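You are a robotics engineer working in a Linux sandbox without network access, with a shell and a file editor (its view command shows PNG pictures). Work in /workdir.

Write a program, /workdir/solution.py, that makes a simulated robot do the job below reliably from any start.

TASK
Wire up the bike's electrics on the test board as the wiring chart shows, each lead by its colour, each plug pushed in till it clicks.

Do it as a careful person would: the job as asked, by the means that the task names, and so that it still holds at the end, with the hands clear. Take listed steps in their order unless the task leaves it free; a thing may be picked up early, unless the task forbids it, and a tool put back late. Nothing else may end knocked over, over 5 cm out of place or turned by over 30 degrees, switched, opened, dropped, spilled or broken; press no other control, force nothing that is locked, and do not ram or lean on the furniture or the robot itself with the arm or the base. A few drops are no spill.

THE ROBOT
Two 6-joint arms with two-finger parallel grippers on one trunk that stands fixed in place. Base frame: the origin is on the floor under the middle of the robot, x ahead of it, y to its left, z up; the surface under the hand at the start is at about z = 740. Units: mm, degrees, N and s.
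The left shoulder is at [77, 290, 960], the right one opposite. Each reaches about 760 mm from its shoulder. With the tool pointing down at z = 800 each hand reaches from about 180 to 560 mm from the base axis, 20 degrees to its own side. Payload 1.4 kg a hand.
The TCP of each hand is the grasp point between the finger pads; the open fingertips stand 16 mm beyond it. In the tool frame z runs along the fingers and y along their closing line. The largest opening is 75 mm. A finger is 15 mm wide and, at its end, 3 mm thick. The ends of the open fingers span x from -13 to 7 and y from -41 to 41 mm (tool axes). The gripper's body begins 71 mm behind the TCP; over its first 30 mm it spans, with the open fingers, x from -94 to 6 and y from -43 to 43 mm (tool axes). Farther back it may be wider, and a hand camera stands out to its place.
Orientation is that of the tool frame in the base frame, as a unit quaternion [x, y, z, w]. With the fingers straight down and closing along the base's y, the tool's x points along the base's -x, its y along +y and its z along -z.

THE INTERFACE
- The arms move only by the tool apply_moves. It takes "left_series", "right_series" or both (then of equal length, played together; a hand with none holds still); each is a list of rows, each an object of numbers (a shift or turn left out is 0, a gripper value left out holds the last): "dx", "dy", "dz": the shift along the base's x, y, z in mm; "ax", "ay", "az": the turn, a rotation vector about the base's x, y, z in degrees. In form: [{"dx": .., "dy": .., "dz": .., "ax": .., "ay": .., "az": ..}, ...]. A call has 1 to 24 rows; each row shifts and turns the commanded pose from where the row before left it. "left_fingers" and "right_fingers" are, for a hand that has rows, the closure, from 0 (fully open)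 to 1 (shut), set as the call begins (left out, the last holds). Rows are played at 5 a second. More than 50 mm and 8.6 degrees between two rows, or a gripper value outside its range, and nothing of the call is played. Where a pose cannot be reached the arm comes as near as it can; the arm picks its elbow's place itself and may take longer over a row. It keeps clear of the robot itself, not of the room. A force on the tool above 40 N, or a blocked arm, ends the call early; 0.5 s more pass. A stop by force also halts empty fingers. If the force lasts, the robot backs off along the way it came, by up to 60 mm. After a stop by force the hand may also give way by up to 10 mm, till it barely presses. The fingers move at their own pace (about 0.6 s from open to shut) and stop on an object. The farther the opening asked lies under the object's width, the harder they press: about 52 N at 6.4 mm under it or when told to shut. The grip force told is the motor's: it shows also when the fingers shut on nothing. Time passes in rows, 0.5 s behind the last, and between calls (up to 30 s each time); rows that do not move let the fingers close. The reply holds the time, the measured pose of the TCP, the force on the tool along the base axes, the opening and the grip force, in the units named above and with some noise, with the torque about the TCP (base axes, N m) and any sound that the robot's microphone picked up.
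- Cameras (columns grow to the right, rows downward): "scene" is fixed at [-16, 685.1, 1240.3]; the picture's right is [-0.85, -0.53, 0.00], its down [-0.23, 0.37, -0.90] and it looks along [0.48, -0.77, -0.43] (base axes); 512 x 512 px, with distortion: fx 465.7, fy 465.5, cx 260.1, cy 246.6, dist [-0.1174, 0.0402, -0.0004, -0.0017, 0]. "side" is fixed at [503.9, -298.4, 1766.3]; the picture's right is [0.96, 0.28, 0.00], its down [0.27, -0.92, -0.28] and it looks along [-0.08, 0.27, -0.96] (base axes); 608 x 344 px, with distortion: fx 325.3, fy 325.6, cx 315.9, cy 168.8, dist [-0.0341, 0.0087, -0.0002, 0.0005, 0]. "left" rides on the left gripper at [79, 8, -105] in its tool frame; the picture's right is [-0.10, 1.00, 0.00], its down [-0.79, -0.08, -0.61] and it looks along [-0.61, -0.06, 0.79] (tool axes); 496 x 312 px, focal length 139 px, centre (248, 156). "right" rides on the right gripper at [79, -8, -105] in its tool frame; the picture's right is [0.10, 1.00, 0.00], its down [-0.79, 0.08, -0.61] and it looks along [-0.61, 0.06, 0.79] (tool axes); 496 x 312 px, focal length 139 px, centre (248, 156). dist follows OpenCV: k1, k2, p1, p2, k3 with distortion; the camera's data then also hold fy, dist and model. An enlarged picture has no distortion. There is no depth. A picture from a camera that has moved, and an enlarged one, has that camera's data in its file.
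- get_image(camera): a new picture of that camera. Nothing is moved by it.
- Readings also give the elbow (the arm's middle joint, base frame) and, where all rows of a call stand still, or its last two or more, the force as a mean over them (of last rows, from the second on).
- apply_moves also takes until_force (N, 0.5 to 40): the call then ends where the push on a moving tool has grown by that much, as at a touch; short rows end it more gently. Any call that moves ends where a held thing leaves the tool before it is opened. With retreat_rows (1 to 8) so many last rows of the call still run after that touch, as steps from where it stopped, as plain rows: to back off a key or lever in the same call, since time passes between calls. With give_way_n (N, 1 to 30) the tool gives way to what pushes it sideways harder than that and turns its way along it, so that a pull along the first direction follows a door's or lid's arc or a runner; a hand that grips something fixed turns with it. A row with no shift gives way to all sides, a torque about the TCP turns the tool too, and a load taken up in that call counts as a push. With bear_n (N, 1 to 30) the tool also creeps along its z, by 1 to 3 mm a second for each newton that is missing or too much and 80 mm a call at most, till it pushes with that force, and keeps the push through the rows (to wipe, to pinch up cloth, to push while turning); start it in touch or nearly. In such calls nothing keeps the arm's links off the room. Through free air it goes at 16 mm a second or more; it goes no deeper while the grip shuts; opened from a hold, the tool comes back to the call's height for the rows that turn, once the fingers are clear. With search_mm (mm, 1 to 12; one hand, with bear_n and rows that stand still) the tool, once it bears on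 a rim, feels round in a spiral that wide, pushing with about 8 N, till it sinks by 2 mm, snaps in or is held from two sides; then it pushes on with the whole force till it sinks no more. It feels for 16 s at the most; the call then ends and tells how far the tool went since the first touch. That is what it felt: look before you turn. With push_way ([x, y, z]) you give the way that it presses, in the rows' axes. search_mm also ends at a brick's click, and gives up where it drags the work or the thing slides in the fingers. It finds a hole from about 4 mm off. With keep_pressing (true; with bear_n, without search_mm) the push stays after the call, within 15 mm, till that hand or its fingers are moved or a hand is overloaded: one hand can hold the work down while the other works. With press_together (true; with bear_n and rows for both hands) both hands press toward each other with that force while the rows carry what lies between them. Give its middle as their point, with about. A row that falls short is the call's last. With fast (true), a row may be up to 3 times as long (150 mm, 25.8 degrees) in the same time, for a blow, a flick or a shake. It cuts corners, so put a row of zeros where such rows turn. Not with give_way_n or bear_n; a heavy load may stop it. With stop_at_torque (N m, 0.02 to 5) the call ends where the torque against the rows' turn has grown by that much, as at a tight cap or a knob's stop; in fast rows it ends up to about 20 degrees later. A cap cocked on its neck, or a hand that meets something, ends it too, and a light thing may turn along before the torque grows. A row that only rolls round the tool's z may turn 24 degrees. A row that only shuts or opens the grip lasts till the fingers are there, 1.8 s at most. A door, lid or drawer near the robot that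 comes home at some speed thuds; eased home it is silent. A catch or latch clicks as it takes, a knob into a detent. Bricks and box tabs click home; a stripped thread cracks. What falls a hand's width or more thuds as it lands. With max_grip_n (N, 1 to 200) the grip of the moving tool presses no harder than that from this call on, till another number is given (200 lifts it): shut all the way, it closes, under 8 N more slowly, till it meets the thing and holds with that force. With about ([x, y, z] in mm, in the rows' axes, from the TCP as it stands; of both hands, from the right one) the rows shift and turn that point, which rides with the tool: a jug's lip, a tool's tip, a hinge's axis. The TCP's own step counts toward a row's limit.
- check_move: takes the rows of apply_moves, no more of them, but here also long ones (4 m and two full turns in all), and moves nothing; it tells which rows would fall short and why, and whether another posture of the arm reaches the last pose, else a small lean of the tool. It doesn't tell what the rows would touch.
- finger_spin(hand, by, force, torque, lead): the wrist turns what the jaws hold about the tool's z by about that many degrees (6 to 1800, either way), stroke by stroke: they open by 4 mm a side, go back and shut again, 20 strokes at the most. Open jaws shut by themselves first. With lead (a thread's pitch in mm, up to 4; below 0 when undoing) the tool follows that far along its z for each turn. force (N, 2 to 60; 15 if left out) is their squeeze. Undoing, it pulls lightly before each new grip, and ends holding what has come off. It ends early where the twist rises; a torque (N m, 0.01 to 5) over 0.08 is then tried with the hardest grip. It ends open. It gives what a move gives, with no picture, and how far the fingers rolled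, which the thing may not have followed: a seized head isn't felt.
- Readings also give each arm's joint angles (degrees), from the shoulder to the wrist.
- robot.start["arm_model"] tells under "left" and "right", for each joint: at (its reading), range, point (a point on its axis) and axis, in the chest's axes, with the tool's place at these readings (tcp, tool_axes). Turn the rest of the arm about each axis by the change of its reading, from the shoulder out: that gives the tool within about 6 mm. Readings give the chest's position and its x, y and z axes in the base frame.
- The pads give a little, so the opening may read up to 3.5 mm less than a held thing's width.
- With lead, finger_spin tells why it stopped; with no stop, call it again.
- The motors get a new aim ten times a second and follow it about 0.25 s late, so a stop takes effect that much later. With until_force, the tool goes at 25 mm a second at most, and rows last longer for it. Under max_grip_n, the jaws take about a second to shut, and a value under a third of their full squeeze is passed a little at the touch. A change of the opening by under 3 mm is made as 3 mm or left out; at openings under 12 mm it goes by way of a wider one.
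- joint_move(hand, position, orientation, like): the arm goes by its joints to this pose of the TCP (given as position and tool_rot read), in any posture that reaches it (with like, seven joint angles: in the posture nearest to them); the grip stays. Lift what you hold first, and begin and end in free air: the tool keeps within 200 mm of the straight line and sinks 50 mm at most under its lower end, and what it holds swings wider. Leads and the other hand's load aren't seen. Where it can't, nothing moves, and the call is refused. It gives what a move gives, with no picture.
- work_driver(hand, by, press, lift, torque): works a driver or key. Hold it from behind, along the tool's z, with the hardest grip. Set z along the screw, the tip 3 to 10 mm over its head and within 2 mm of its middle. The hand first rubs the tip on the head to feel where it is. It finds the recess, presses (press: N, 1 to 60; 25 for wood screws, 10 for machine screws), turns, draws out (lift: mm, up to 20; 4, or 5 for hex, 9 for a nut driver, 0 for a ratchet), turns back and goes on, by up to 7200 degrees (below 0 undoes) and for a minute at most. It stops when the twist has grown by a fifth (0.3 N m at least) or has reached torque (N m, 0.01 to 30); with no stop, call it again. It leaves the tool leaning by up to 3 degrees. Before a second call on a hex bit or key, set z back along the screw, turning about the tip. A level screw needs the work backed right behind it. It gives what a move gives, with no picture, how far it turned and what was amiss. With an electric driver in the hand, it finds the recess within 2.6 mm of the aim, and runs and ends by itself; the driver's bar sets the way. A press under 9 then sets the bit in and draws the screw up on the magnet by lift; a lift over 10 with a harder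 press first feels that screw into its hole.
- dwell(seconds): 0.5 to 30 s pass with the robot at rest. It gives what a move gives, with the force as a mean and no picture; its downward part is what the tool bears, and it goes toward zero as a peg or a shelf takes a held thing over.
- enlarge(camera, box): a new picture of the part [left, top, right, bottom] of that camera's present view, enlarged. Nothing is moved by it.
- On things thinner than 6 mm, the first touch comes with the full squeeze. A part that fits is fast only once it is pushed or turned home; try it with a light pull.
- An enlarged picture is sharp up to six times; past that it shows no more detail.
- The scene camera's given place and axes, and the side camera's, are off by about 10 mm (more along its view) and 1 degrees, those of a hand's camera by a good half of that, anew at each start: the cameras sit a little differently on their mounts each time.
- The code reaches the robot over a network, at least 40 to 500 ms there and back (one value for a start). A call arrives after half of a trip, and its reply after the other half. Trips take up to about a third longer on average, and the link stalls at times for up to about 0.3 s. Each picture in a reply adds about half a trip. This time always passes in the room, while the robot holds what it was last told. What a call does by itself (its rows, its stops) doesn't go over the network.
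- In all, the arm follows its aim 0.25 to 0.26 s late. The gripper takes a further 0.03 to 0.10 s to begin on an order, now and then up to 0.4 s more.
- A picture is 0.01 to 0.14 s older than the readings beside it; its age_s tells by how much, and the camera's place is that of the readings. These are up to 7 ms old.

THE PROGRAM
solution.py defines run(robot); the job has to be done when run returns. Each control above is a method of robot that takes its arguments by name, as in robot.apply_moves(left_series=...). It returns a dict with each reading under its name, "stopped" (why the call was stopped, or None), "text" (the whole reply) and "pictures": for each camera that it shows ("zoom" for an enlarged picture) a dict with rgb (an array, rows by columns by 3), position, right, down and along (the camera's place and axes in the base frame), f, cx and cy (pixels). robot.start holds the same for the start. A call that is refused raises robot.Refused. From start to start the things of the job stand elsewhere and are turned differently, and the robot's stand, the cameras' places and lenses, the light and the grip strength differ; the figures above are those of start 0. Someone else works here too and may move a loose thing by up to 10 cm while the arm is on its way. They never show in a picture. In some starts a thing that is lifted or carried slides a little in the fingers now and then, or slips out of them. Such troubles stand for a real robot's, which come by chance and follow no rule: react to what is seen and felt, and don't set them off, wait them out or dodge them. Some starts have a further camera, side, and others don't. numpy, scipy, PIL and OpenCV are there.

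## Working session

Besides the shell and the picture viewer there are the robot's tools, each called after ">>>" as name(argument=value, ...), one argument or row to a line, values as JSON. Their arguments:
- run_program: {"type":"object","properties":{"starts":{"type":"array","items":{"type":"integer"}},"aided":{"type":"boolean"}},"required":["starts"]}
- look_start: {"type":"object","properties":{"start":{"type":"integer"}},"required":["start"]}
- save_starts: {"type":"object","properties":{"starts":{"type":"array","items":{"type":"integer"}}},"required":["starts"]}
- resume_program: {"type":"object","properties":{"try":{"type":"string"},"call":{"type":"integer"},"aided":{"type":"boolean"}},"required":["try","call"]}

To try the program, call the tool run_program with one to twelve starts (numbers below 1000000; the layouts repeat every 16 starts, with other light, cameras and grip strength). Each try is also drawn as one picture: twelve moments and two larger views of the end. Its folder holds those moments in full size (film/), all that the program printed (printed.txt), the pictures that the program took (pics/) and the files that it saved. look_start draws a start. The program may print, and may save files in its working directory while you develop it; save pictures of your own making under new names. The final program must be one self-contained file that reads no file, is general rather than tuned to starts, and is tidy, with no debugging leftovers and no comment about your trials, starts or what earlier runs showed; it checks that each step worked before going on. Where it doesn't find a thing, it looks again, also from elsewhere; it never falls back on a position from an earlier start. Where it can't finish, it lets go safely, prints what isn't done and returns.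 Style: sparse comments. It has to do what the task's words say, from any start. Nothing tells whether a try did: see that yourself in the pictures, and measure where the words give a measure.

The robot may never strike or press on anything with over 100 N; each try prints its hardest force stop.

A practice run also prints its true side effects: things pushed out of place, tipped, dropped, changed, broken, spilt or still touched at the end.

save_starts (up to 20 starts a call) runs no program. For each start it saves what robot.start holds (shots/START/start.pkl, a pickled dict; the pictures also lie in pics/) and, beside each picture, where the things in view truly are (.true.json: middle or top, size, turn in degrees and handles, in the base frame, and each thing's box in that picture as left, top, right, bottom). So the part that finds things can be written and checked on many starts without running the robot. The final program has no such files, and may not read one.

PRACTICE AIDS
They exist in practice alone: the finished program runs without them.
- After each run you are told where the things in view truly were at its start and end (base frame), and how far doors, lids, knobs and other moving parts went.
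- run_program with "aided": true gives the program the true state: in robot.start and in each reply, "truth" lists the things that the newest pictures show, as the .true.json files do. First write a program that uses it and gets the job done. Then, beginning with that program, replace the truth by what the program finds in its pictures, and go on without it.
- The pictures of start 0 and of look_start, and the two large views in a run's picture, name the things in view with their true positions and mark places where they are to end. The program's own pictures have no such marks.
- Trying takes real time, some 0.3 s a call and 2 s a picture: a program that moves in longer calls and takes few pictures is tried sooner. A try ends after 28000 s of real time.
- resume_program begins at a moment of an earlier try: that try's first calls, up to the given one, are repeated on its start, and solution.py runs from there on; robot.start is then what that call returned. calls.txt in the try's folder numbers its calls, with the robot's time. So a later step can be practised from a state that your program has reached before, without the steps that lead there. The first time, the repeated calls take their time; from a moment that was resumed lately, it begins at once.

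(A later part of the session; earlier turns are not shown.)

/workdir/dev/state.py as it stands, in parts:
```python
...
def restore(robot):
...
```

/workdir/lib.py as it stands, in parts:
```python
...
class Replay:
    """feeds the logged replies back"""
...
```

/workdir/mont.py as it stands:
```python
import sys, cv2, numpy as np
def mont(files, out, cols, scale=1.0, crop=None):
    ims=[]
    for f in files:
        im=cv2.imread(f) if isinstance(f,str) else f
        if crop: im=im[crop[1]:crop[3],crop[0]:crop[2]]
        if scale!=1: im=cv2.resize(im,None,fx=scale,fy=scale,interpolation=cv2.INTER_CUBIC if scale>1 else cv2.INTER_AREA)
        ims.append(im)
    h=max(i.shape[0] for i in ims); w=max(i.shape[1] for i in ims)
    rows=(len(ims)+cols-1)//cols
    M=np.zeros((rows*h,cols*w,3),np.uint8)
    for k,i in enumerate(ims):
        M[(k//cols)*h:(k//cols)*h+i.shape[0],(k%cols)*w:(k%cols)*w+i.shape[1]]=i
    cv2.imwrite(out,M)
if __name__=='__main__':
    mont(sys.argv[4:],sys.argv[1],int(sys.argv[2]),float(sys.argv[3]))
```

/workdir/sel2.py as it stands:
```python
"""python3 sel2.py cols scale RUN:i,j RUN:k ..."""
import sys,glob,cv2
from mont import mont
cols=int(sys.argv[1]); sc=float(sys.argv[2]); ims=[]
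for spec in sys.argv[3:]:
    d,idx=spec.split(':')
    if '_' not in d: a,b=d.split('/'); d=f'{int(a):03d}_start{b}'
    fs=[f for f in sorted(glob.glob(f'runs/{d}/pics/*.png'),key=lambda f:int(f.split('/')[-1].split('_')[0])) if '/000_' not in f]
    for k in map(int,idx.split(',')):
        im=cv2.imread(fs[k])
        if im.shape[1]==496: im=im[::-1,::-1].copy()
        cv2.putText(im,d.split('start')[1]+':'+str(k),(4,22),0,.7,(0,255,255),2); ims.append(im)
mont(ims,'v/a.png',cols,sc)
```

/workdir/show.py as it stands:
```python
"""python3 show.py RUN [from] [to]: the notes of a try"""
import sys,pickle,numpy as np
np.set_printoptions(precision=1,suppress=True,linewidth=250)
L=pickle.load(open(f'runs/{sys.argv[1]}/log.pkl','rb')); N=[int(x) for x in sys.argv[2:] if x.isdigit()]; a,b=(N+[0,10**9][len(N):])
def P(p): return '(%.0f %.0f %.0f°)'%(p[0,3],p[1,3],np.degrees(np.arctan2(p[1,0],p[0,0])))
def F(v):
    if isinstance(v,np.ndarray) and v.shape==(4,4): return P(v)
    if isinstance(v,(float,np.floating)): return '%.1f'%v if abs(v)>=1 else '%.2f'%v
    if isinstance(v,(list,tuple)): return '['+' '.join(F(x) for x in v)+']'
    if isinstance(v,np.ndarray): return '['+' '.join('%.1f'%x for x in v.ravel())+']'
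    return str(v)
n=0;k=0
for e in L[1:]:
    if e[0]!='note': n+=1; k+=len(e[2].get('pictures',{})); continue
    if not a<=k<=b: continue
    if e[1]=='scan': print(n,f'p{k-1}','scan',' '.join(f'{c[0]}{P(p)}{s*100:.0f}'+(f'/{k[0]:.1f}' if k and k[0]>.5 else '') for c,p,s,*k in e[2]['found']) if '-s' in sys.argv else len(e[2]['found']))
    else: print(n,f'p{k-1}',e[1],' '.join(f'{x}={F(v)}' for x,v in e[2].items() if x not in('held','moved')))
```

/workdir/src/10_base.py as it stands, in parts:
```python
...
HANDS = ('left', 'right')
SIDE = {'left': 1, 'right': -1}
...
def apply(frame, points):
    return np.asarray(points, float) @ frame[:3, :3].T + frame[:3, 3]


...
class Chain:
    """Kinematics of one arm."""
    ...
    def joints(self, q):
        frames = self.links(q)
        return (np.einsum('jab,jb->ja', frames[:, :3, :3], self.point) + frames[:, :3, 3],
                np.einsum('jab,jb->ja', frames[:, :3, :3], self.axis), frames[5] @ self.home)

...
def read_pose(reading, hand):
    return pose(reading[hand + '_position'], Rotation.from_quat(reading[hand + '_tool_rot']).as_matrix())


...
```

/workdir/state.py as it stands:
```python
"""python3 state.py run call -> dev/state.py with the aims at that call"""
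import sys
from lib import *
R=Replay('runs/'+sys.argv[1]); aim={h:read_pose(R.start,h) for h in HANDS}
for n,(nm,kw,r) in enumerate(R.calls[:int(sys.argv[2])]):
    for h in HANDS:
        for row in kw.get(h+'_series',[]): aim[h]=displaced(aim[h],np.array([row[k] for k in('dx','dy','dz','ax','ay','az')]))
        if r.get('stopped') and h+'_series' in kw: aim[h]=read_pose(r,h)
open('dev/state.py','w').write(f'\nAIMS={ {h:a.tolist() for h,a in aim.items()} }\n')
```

```bash
cd /workdir
python3 - <<'E'
from lib import *
import glob
for d in sorted(glob.glob('runs/017_*')):
    L=pickle.load(open(d+'/log.pkl','rb')); n=0; last=None
    for e in L[1:]:
        if e[0]=='note':
            if e[1]=='shut' and 'lifted' in e[2]: print(d[9:],n,'pinch',e[2], 'z',prev[h+'_position'][2], 'Fz before',pp[h+'_force'])
            last=e[1]
            if e[1]=='tug': h=e[2]['hand']
            continue
        n+=1; r=e[2]
        if e[0]=='apply_moves':
            pp,prev=(prev if 'prev' in dir() else r),r
            k=[k for k in r if 'out of reach' in k]
            if k:
                hh=k[0].split()[0]; print(d[9:],n,'after',last,r[hh+'_position'],np.round(r[hh+'_joint angles']),'rows',len(e[1][hh+'_series']),[l for l in r['text'].split('\n') if 'reach' in l][0][-150:])
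R=Replay('runs/017_start4'); print(np.degrees(Chain(R.start,'right').range).T)
E
```

```text
start1 86 pinch {'opening': 1.8, 'lifted': 1.8} z 779.4 Fz before [-2.0, 0.2, 4.3]
start1 198 pinch {'opening': 1.4, 'lifted': 1.4} z 785.9 Fz before [0.1, 0.1, 5.5]
start11 80 pinch {'opening': 0.6, 'lifted': 0.6} z 780.5 Fz before [-2.6, -0.7, 4.6]
start11 118 pinch {'opening': 0.8, 'lifted': 0.8} z 778.7 Fz before [-1.3, 1.0, 3.2]
start2 76 pinch {'opening': 2.0, 'lifted': 2.0} z 777.8 Fz before [-2.0, -0.3, 9.8]
start2 77 after shut [309.5, -202.0, 804.9] [ 29.   2.   0. 149.   6. 114.  51.] rows 24 right hand out of reach, approached as far as the arm can: row 13 (row 13: the arm would meet the robot's body; short by 3.0 mm and 5.0 degrees)
start2 115 pinch {'opening': 1.2, 'lifted': 1.0} z 777.9 Fz before [-2.4, 2.0, 3.9]
start2 151 pinch {'opening': 1.8, 'lifted': 1.8} z 782.6 Fz before [0.5, 0.2, 2.5]
start2 155 after hanging [320.8, -112.2, 812.4] [ 43.   8.   0. 144.  -4. 112.  34.] rows 13 right hand out of reach, approached as far as the arm can: row 10 (row 10: the arm would meet the robot's body; short by 7.0 mm and 1.0 degrees)
start2 188 after put [287.2, -329.2, 977.5] [ -5. -57.   0. 152.  26.  94.   1.] rows 13 right hand out of reach, approached as far as the arm can: row 5 (row 5: the arm would meet the robot's body; short by 18.0 mm and 2.0 degrees)
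start4 80 pinch {'opening': 1.9, 'lifted': 1.9} z 780.7 Fz before [-0.7, -0.6, 4.4]
start4 81 after shut [299.3, -215.2, 809.5] [ 20.  -6.   0. 158.  -5.  88. -10.] rows 24 right hand out of reach, approached as far as the arm can: row 13 (row 13: the arm would meet the robot's body; short by 2.0 mm and 3.0 degrees)
start4 92 pinch {'opening': 1.9, 'lifted': 1.9} z 780.9 Fz before [-1.0, -0.7, 5.3]
start4 93 after shut [308.3, -206.6, 809.2] [ 23.  -4.   0. 156.  -6.  94.   1.] rows 21 right hand out of reach, approached as far as the arm can: row 12 (row 12: the arm would meet the robot's body; short by 3.0 mm and 5.0 degrees)
start4 103 pinch {'opening': 2.2, 'lifted': 2.2} z 784.2 Fz before [-2.3, -1.5, 5.3]
start4 104 after shut [314.7, -208.7, 810.3] [ 23.  -3.   0. 155.  -6.  98.  10.] rows 18 right hand out of reach, approached as far as the arm can: row 11 (row 11: the arm would meet the robot's body; short by 4.0 mm and 5.0 degrees)
start4 115 pinch {'opening': 1.4, 'lifted': 1.2} z 783.9 Fz before [-1.3, -1.0, 1.4]
start4 119 after hanging [321.5, -296.8, 829.5] [  2. -13.   0. 161.  -8.  92.   2.] rows 13 right hand out of reach, approached as far as the arm can: row 9 (row 9: the arm would meet the robot's body; short by 13.0 mm and 1.0 degrees)
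start4 129 pinch {'opening': 1.9, 'lifted': 1.9} z 781.4 Fz before [-2.5, 0.5, 5.7]
start4 133 after hanging [321.0, -291.8, 822.7] [  3. -11.   0. 161.  -8.  93.   2.] rows 13 right hand out of reach, approached as far as the arm can: row 9 (row 9: the arm would meet the robot's body; short by 10.0 mm and 0.0 degrees)
start4 139 after cord [278.7, -395.5, 796.5] [-25.   1.   0. 151.   8.  82. -26.] rows 3 right hand out of reach, approached as far as the arm can: row 1 (row 1: the arm would meet the robot's body; short by 5.0 mm and 0.0 degrees)
start4 187 pinch {'opening': 0.0, 'lifted': 0.0} z 782.6 Fz before [-1.1, 1.7, 5.3]
start5 78 pinch {'opening': 1.8, 'lifted': 1.8} z 779.9 Fz before [-1.4, 0.6, 5.1]
start5 180 pinch {'opening': 0.3, 'lifted': 0.0} z 776.1 Fz before [-3.9, -0.9, 7.2]
start8 77 pinch {'opening': 1.8, 'lifted': 1.8} z 779.5 Fz before [-1.6, 2.9, 5.9]
start8 81 after hanging [319.7, -38.5, 813.5] [ 59.  30.   0. 110.  16. 118.  47.] rows 15 left hand out of reach, approached as far as the arm can: row 12 (row 12: the arm would meet the robot's body; short by 10.0 mm and 2.0 degrees)
start8 119 pinch {'opening': 0.0, 'lifted': 0.0} z 775.1 Fz before [-1.7, -0.1, 9.1]
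start8 154 pinch {'opening': 0.0, 'lifted': 0.0} z 777.5 Fz before [-3.2, -1.1, 11.7]
start9 76 pinch {'opening': 1.5, 'lifted': 1.5} z 779.9 Fz before [-2.6, -1.4, 6.0]
start9 117 pinch {'opening': 0.0, 'lifted': 0.0} z 779.6 Fz before [0.2, -0.5, 4.8]
[[-148.  -88.    2.  -88.    2. -118.]
 [ 173.  118.  175.   88.  178.  118.]]
```

```bash
cd /workdir && cat > t40.py <<'E'
from lib import *
import glob
P=[]
for d in sorted(glob.glob('runs/01[567]_*')):
    L=pickle.load(open(d+'/log.pkl','rb')); st=L[0][2]; C={h:Chain(st,h) for h in HANDS}
    for n,e in enumerate([e for e in L[1:] if e[0]!='note'],1):
        if e[0]!='apply_moves' or 'refused' in e[2]: continue
        r=e[2]
        for h in HANDS:
            if h+'_series' not in e[1]: continue
            T=read_pose(r,h); cam=apply(T,[79,8*SIDE[h],-105]); q=np.radians(r[h+'_joint angles'])[Chain.JOINTS]; J=C[h].joints(q)[0]
            bad=[l for l in r['text'].split('\n') if 'out of reach' in l]
            if bad and 'body' in bad[0]: print(d[5:],n,h[0],'tcp',T[:3,3].round(),'cam',cam.round(),'elbow',J[2].round(),'j4',J[3].round(),'j5',J[4].round(),bad[0][-32:])
            elif bad: print(d[5:],n,bad[0][-90:])
            else: P.append(np.r_[cam,J[3],T[:3,3]])
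P=np.array(P)
for z in range(780,1200,30):
    s=P[(P[:,2]>=z)&(P[:,2]<z+30)]
    if len(s): print(z,len(s),s[s[:,0].argmin()].round())
E
python3 t40.py
```

```text
015_start3 91 14 (row 14: joint 4, 6 at its end (1 is at the shoulder); short by 5.0 mm and 4.0 degrees)
015_start3 96  row 3 (row 3: joint 6 at its end (1 is at the shoulder); short by 9.0 mm and 6.0 degrees)
015_start3 97 row 1 (row 1: joint 6 at its end (1 is at the shoulder); short by 15.0 mm and 8.0 degrees)
015_start3 98 row 1 (row 1: joint 6 at its end (1 is at the shoulder); short by 15.0 mm and 8.0 degrees)
015_start3 105 w 20 (row 20: joint 4 at its end (1 is at the shoulder); short by 15.0 mm and 7.0 degrees)
015_start3 106  row 9 (row 9: joint 6 at its end (1 is at the shoulder); short by 4.0 mm and 4.0 degrees)
016_start1 208  row 5 (row 5: joint 4 at its end (1 is at the shoulder); short by 4.0 mm and 1.0 degrees)
016_start1 321  row 4 (row 4: joint 4 at its end (1 is at the shoulder); short by 4.0 mm and 1.0 degrees)
016_start1 363  row 7 (row 7: joint 4 at its end (1 is at the shoulder); short by 6.0 mm and 2.0 degrees)
016_start1 386 row 3 (row 3: joint 4 at its end (1 is at the shoulder); short by 10.0 mm and 0.0 degrees)
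016_start1 499 row 9 (row 9: joint 4 at its end (1 is at the shoulder); short by 40.0 mm and 0.0 degrees)
016_start1 518 row 8 (row 8: joint 4 at its end (1 is at the shoulder); short by 29.0 mm and 0.0 degrees)
016_start2 108 row 9 (row 9: joint 4 at its end (1 is at the shoulder); short by 10.0 mm and 1.0 degrees)
016_start2 201 l tcp [319. 332. 811.] cam [194. 328. 852.] elbow [  53.  299. 1222.] j4 [ 218.  314. 1033.] j5 [293. 320. 995.] hort by 13.0 mm and 7.0 degrees)
016_start2 235 row 8 (row 8: joint 4 at its end (1 is at the shoulder); short by 10.0 mm and 1.0 degrees)
016_start2 357  (row 2: the arm can't take that pose from this posture; short by 18.0 mm and 4.0 degrees)
016_start2 358 1 (row 1: the arm can't take that pose from this posture; short by 8.0 mm and 0.0 degrees)
016_start2 361  (row 18: the arm can't take that pose from this posture; short by 8.0 mm and 1.0 degrees)
016_start2 372  (row 2: the arm can't take that pose from this posture; short by 13.0 mm and 2.0 degrees)
016_start2 373  (row 1: the arm can't take that pose from this posture; short by 22.0 mm and 3.0 degrees)
016_start2 374 arm can: row 4 (row 4: the arm would meet the other arm; short by 27.0 mm and 1.0 degrees)
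016_start2 376 arm can: row 1 (row 1: the arm would meet the other arm; short by 36.0 mm and 0.0 degrees)
016_start2 385 arm can: row 5 (row 5: the arm would meet the other arm; short by 34.0 mm and 2.0 degrees)
016_start2 387 arm can: row 1 (row 1: the arm would meet the other arm; short by 27.0 mm and 0.0 degrees)
016_start2 389 arm can: row 1 (row 1: the arm would meet the other arm; short by 34.0 mm and 0.0 degrees)
016_start2 391 row 7 (row 7: joint 4 at its end (1 is at the shoulder); short by 25.0 mm and 1.0 degrees)
016_start2 392 arm can: row 5 (row 5: the arm would meet the other arm; short by 17.0 mm and 1.0 degrees)
016_start2 394 arm can: row 1 (row 1: the arm would meet the other arm; short by 37.0 mm and 0.0 degrees)
016_start2 398 ow 14 (row 14: joint 6 at its end (1 is at the shoulder); short by 3.0 mm and 4.0 degrees)
016_start2 400 ow 13 (row 13: joint 4 at its end (1 is at the shoulder); short by 5.0 mm and 3.0 degrees)
016_start2 408  (row 1: the arm can't take that pose from this posture; short by 40.0 mm and 3.0 degrees)
016_start2 411  (row 3: the arm can't take that pose from this posture; short by 36.0 mm and 3.0 degrees)
016_start2 414  (row 1: the arm can't take that pose from this posture; short by 15.0 mm and 1.0 degrees)
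016_start2 415  (row 1: the arm can't take that pose from this posture; short by 15.0 mm and 1.0 degrees)
016_start2 433 l tcp [312. 311. 773.] cam [195. 328. 830.] elbow [ 110.  302. 1222.] j4 [ 241.  308. 1007.] j5 [310. 311. 959.] short by 8.0 mm and 1.0 degrees)
016_start2 467 row 7 (row 7: joint 4 at its end (1 is at the shoulder); short by 29.0 mm and 0.0 degrees)
016_start2 565 row 6 (row 6: joint 4 at its end (1 is at the shoulder); short by 10.0 mm and 0.0 degrees)
016_start2 595 r tcp [ 311. -184.  818.] cam [ 194. -133.  853.] elbow [  87. -279. 1224.] j4 [ 230. -171. 1047.] j5 [ 280. -133.  990.] short by 7.0 mm and 1.0 degrees)
016_start2 597 r tcp [ 316. -124.  782.] cam [194. -90. 817.] elbow [ 129. -231. 1212.] j4 [ 235. -123. 1010.] j5 [278. -79. 954.] short by 4.0 mm and 1.0 degrees)
016_start2 598 r tcp [ 316. -124.  782.] cam [194. -91. 817.] elbow [ 128. -231. 1212.] j4 [ 234. -123. 1011.] j5 [278. -79. 954.] short by 4.0 mm and 1.0 degrees)
016_start2 599 r tcp [ 316. -124.  782.] cam [194. -91. 817.] elbow [ 129. -231. 1212.] j4 [ 235. -123. 1010.] j5 [278. -79. 954.] short by 4.0 mm and 1.0 degrees)
016_start2 603  row 5 (row 5: joint 4 at its end (1 is at the shoulder); short by 5.0 mm and 1.0 degrees)
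016_start2 617 r tcp [ 314. -133.  766.] cam [195. -90. 803.] elbow [ 140. -222. 1208.] j4 [ 238. -125.  997.] j5 [280. -83. 937.] hort by 11.0 mm and 0.0 degrees)
016_start2 618 r tcp [ 314. -135.  793.] cam [194. -95. 830.] elbow [ 121. -241. 1216.] j4 [ 238. -127. 1024.] j5 [281. -85. 964.] hort by 15.0 mm and 3.0 degrees)
016_start2 620 r tcp [320. -95. 766.] cam [194. -73. 800.] elbow [ 142. -208. 1203.] j4 [ 236. -102.  994.] j5 [278. -55. 939.] short by 3.0 mm and 0.0 degrees)
016_start2 621 r tcp [320. -95. 766.] cam [194. -73. 800.] elbow [ 142. -208. 1203.] j4 [ 236. -102.  994.] j5 [278. -55. 939.] short by 4.0 mm and 1.0 degrees)
016_start2 624 row 4 (row 4: joint 4 at its end (1 is at the shoulder); short by 10.0 mm and 2.0 degrees)
016_start2 646 l tcp [316. 122. 790.] cam [196. 131. 842.] elbow [ 127.  240. 1215.] j4 [ 250.  130. 1024.] j5 [298.  87. 970.] short by 5.0 mm and 2.0 degrees)
016_start4 229  row 5 (row 5: joint 4 at its end (1 is at the shoulder); short by 6.0 mm and 2.0 degrees)
016_start4 272 w 14 (row 14: joint 4 at its end (1 is at the shoulder); short by 17.0 mm and 0.0 degrees)
016_start4 274 r tcp [ 217. -363.  835.] cam [ 185. -283.  934.] elbow [  40. -288. 1221.] j4 [ 219. -392. 1078.] j5 [ 257. -414. 1006.] hort by 13.0 mm and 2.0 degrees)
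016_start4 357 row 5 (row 5: joint 4 at its end (1 is at the shoulder); short by 15.0 mm and 4.0 degrees)
016_start4 496 r tcp [309. 186. 810.] cam [195. 132. 849.] elbow [ 147.  -85. 1118.] j4 [ 236.  136. 1037.] j5 [262. 199. 988.] hort by 16.0 mm and 7.0 degrees)
016_start4 498 r tcp [318. 194. 780.] cam [196. 158. 815.] elbow [ 153.  -69. 1092.] j4 [ 242.  151. 1006.] j5 [267. 212. 954.] short by 4.0 mm and 1.0 degrees)
016_start4 501 w 16 (row 16: joint 4 at its end (1 is at the shoulder); short by 29.0 mm and 1.0 degrees)
016_start4 520  far as the arm can: row 3 (row 3: the arm is stretched; short by 14.0 mm and 6.0 degrees)
016_start4 521 s far as the arm can: row 1 (row 1: the arm is stretched; short by 8.0 mm and 0.0 degrees)
016_start4 525 s far as the arm can: row 7 (row 7: the arm is stretched; short by 7.0 mm and 2.0 degrees)
016_start6 38 row 2 (row 2: joint 4 at its end (1 is at the shoulder); short by 19.0 mm and 0.0 degrees)
016_start6 417 w 10 (row 10: joint 4 at its end (1 is at the shoulder); short by 26.0 mm and 3.0 degrees)
016_start6 457 row 4 (row 4: joint 4 at its end (1 is at the shoulder); short by 40.0 mm and 0.0 degrees)
016_start6 651 row 7 (row 7: joint 4 at its end (1 is at the shoulder); short by 30.0 mm and 0.0 degrees)
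016_start6 692 row 9 (row 9: joint 4 at its end (1 is at the shoulder); short by 30.0 mm and 0.0 degrees)
016_start6 774 row 4 (row 4: joint 4 at its end (1 is at the shoulder); short by 33.0 mm and 7.0 degrees)
016_start6 807  row 6 (row 6: joint 4 at its end (1 is at the shoulder); short by 8.0 mm and 3.0 degrees)
017_start2 77 r tcp [ 310. -202.  805.] cam [ 194. -158.  851.] elbow [  87. -285. 1224.] j4 [ 235. -202. 1037.] j5 [ 291. -170.  984.] short by 3.0 mm and 5.0 degrees)
017_start2 155 r tcp [ 321. -112.  812.] cam [ 194. -128.  846.] elbow [ 102. -261. 1221.] j4 [ 224. -146. 1033.] j5 [277. -97. 991.] short by 7.0 mm and 1.0 degrees)
017_start2 188 r tcp [ 287. -329.  978.] cam [ 157. -318.  965.] elbow [-141. -283. 1103.] j4 [ 108. -304. 1141.] j5 [ 191. -311. 1136.] hort by 18.0 mm and 2.0 degrees)
017_start4 81 r tcp [ 299. -215.  810.] cam [ 194. -280.  855.] elbow [  52. -303. 1223.] j4 [ 210. -246. 1035.] j5 [ 279. -222.  994.] short by 2.0 mm and 3.0 degrees)
017_start4 93 r tcp [ 308. -207.  809.] cam [ 194. -254.  854.] elbow [  64. -299. 1224.] j4 [ 218. -234. 1035.] j5 [ 285. -205.  994.] short by 3.0 mm and 5.0 degrees)
017_start4 104 r tcp [ 315. -209.  810.] cam [ 194. -239.  852.] elbow [  67. -297. 1224.] j4 [ 220. -232. 1034.] j5 [ 287. -203.  994.] short by 4.0 mm and 5.0 degrees)
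017_start4 119 r tcp [ 322. -297.  830.] cam [ 193. -303.  859.] elbow [  19. -301. 1217.] j4 [ 200. -296. 1042.] j5 [ 278. -294. 1011.] hort by 13.0 mm and 1.0 degrees)
017_start4 133 r tcp [ 321. -292.  823.] cam [ 194. -298.  855.] elbow [  30. -302. 1219.] j4 [ 205. -293. 1038.] j5 [ 282. -289. 1005.] hort by 10.0 mm and 0.0 degrees)
017_start4 139 r tcp [ 279. -396.  796.] cam [ 167. -407.  865.] elbow [  82. -310. 1224.] j4 [ 235. -381. 1037.] j5 [ 292. -407.  981.] short by 5.0 mm and 0.0 degrees)
017_start8 81 l tcp [320. -38. 814.] cam [195. -16. 851.] elbow [ 137.  170. 1189.] j4 [ 241.   -5. 1040.] j5 [275. -62. 989.] hort by 10.0 mm and 2.0 degrees)
780 838 [ 194.  -73.  800.  236. -102.  994.  320.  -95.  766.]
810 1911 [ 187.  450.  834.  270.  424. 1000.  293.  436.  757.]
840 697 [ 165.  452.  862.  247.  424. 1029.  272.  438.  786.]
870 115 [ 168. -406.  875.  235. -380. 1047.  279. -395.  807.]
900 22 [ 155. -405.  909.  225. -380. 1081.  266. -393.  840.]
930 79 [ 223. -235.  935.  188. -243. 1114.  342. -179.  936.]
960 39 [ 157. -318.  965.  109. -304. 1141.  288. -329.  977.]
990 28 [ 160. -410. 1016.  226. -398. 1190.  274. -410.  951.]
1020 128 [ 162. -299. 1033.   72. -299. 1192.  286. -284. 1075.]
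1050 122 [ 162. -466. 1058.  259. -459. 1218.  262. -463.  973.]
1080 122 [ 161.  429. 1092.  269.  408. 1240.  251.  414.  996.]
1110 3 [ 178.  359. 1112.  280.  348. 1262.  271.  364. 1019.]
1140 34 [ 235. -313. 1165.  100. -303. 1289.  340. -319. 1243.]
1170 2 [ 374.   81. 1171.  289.  -24. 1295.  439.  164. 1250.]
```

```bash
cd /workdir && cat > t41.py <<'E'
"""landing accuracy"""
import sys,pickle,glob,numpy as np
def P(p): return '(%.0f %.0f %.0f°)'%(p[0,3],p[1,3],np.degrees(np.arctan2(p[1,0],p[0,0])))
for d in sorted(glob.glob(f'runs/{sys.argv[1]}_*')):
    L=pickle.load(open(d+'/log.pkl','rb')); k=0; pend=None
    for e in L[1:]:
        if e[0]!='note': k+=len(e[2].get('pictures',{})); continue
        t,x=e[1:]
        if t in('take','tug'): col,kind=x['colour'],t+str(x.get('length',''))
        if t=='hanging': hook=x['hook']
        if t=='landed': pend=(col,kind,x['spot'],k-1,hook)
        if t=='scan' and pend:
            f=[(p,s) for c,p,s,*_ in x['found'] if c==pend[0]]
            print(d[9:],pend[0],pend[1],'p%d'%pend[3],'hook',pend[4].round(),'spot',P(pend[2]),'->',' '.join('d(%.0f %.0f) %.0f° s%.1f'%(*(p[:2,3]-pend[2][:2,3]),np.degrees(np.arctan2(p[1,0],p[0,0])),s) for p,s in f),'scan p%d'%(k-1)); pend=None
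E
python3 t41.py 017
```

```text
start1 green take p26 hook [ 483. -347. 1219.] spot (441 -348 -0°) -> d(-25 18) 26° s0.9 scan p29
start1 green tug112 p31 hook [ 493. -357.  907.] spot (453 -355 -0°) -> d(16 5) -36° s0.9 d(-52 -93) 168° s0.3 scan p33
start1 green tug184 p42 hook [ 497. -312.  929.] spot (441 -308 -0°) -> d(48 -28) 39° s0.9 scan p44
start11 red take p25 hook [ 461. -188. 1220.] spot (417 -186 -0°) -> d(-30 -11) -52° s1.0 scan p28
start11 yellow tug106 p36 hook [435. 143. 897.] spot (395 142 -0°) -> d(42 9) 55° s1.0 d(95 -65) -20° s0.9 scan p38
start11 yellow take p42 hook [ 461. -294. 1221.] spot (416 -294 -0°) -> d(-64 -10) -35° s1.0 scan p45
start2 blue take p24 hook [ 414. -289. 1219.] spot (370 -290 -1°) -> d(-7 5) -56° s1.0 scan p27
start2 green tug106 p35 hook [427.  10. 900.] spot (389 10 -1°) -> d(36 -45) -20° s0.9 d(25 -3) 31° s0.9 scan p37
start2 green take p55 hook [ 412. -357. 1219.] spot (369 -358 -1°) ->  scan p57
start4 yellow take p25 hook [ 377. -287. 1221.] spot (333 -288 1°) -> d(-52 -12) -95° s1.0 scan p28
start4 purple take p47 hook [ 441.  137. 1217.] spot (399 137 1°) -> d(-24 -8) 11° s0.9 scan p50
start5 blue take p24 hook [ 441. -256. 1221.] spot (397 -257 1°) -> d(-26 5) -68° s1.0 scan p27
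start5 blue tug88 p29 hook [ 474. -286.  883.] spot (433 -289 0°) -> d(21 -1) 2° s1.0 scan p31
start6 green take p26 hook [ 475. -439. 1217.] spot (433 -442 1°) -> d(-22 18) -14° s1.0 d(5 136) 2° s0.7 scan p28
start6 green take p36 hook [ 427. -440. 1217.] spot (385 -443 1°) -> d(39 140) -14° s1.0 d(-7 -5) -50° s1.0 scan p39
start8 red take p24 hook [ 433.  -47. 1218.] spot (392 -48 -1°) -> d(-6 -13) -40° s0.9 scan p27
start8 blue take p52 hook [ 408. -318. 1219.] spot (365 -320 -1°) -> d(-15 7) -64° s1.0 scan p55
start9 blue take p24 hook [ 442. -373. 1221.] spot (397 -373 1°) -> d(-25 11) -73° s1.0 scan p27
start9 blue tug94 p29 hook [ 476. -387.  889.] spot (434 -388 1°) -> d(23 -6) -3° s1.0 scan p31
start9 green take p41 hook [ 467. -434. 1217.] spot (423 -436 1°) -> d(-13 2) -57° s1.0 scan p44
start9 red take p52 hook [ 459. -117. 1221.] spot (416 -116 1°) -> d(-29 -11) -69° s1.0 scan p55
```

```bash
cd /workdir && python3 show.py 017_start2 33 58 | cut -c1-150 | grep -v -e hoisted -e hanging -e scan; python3 sel2.py 3 .8 17/2:33,37,38,39,41,42,50,53,58 17/4:51 17/8:35,44 17/9:36 17/5:38 17/4:28
```

```text
93 p32 sight socket=12 holes=[10 13] shift=[0.7 0.5 -0.1]
102 p32 try socket=12 aim=[0 0] trace=[[-8.9 0.1 -2.0] [-3.3 0.5 1.7] [-1.8 -0.3 0.0] [1.1 -0.6 -0.6] [7.9 -0.5 0.8] [11.3 2.1 1.0]] clicked=True stop
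106 p33 tug colour=green hand=left cord=(341 22 2°) length=106 tilt=20.0 spot=(389 10 -1°)
109 p34 cord colour=green cord=(341 22 2°) best=1.00 shift=-1.0
115 p34 shut opening=1.2 lifted=1.0
119 p35 landed opening=1.0 spot=(389 10 -1°) hand=left
127 p38 plan colour=green hand=right socket=11 spot=(369 -358 -1°) cost=1.1
127 p38 take colour=green hand=right plug=(414 7 31°) socket=11
129 p39 close colour=green plug=(416 6 31°) share=0.98 crowding=0.00
133 p40 touch colour=green toe=0.79 pitch=0.85 rise=1.3 share=0.32 off=[2.6 0.8 -0.7] plug=(417 8 29°)
133 p40 trouble colour=green text=the fingers did not get down beside the green plug
139 p42 plan colour=green hand=right socket=11 spot=(369 -358 -1°) cost=1.1
139 p42 take colour=green hand=right plug=(426 -36 -19°) socket=11
141 p43 close colour=green plug=(426 -37 -20°) share=0.98 crowding=2.4
141 p43 trouble colour=green text=something lies on or beside the green plug
143 p44 tug colour=green hand=right cord=(344 -30 -16°) length=106 tilt=20.0 spot=(362 -126 -1°)
145 p45 cord colour=green cord=(344 -30 -16°) best=0.86 shift=-1.5
151 p45 shut opening=1.8 lifted=1.8
155 p46 trouble colour=green text=right hand out of reach, approached as far as the arm can
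160 p48 plan colour=green hand=right socket=11 spot=(369 -358 -1°) cost=1.1
160 p48 take colour=green hand=right plug=(391 -127 56°) socket=11
162 p49 close colour=green plug=(390 -126 56°) share=0.79 crowding=0.00
167 p50 touch colour=green toe=0.57 pitch=9.4 rise=-0.98 share=0.37 off=[-1.2 -0.0 -0.5] plug=(390 -125 57°)
167 p50 trouble colour=green text=the fingers did not get down beside the green plug
173 p52 plan colour=green hand=right socket=11 spot=(369 -358 -1°) cost=1.1
173 p52 take colour=green hand=right plug=(412 -53 31°) socket=11
175 p53 close colour=green plug=(413 -53 31°) share=0.95 crowding=1.7
180 p54 touch colour=green toe=3.1 pitch=0.22 rise=-3.3 share=0.94 off=[-3.5 -1.0 -3.0] plug=(412 -54 32°)
181 p54 shut opening=12.0
186 p55 landed opening=12.0 spot=(369 -358 -1°) hand=right
187 p56 trouble colour=green text=the green plug did not go in
187 p56 put colour=green spot=(335 -297 -1°)
```

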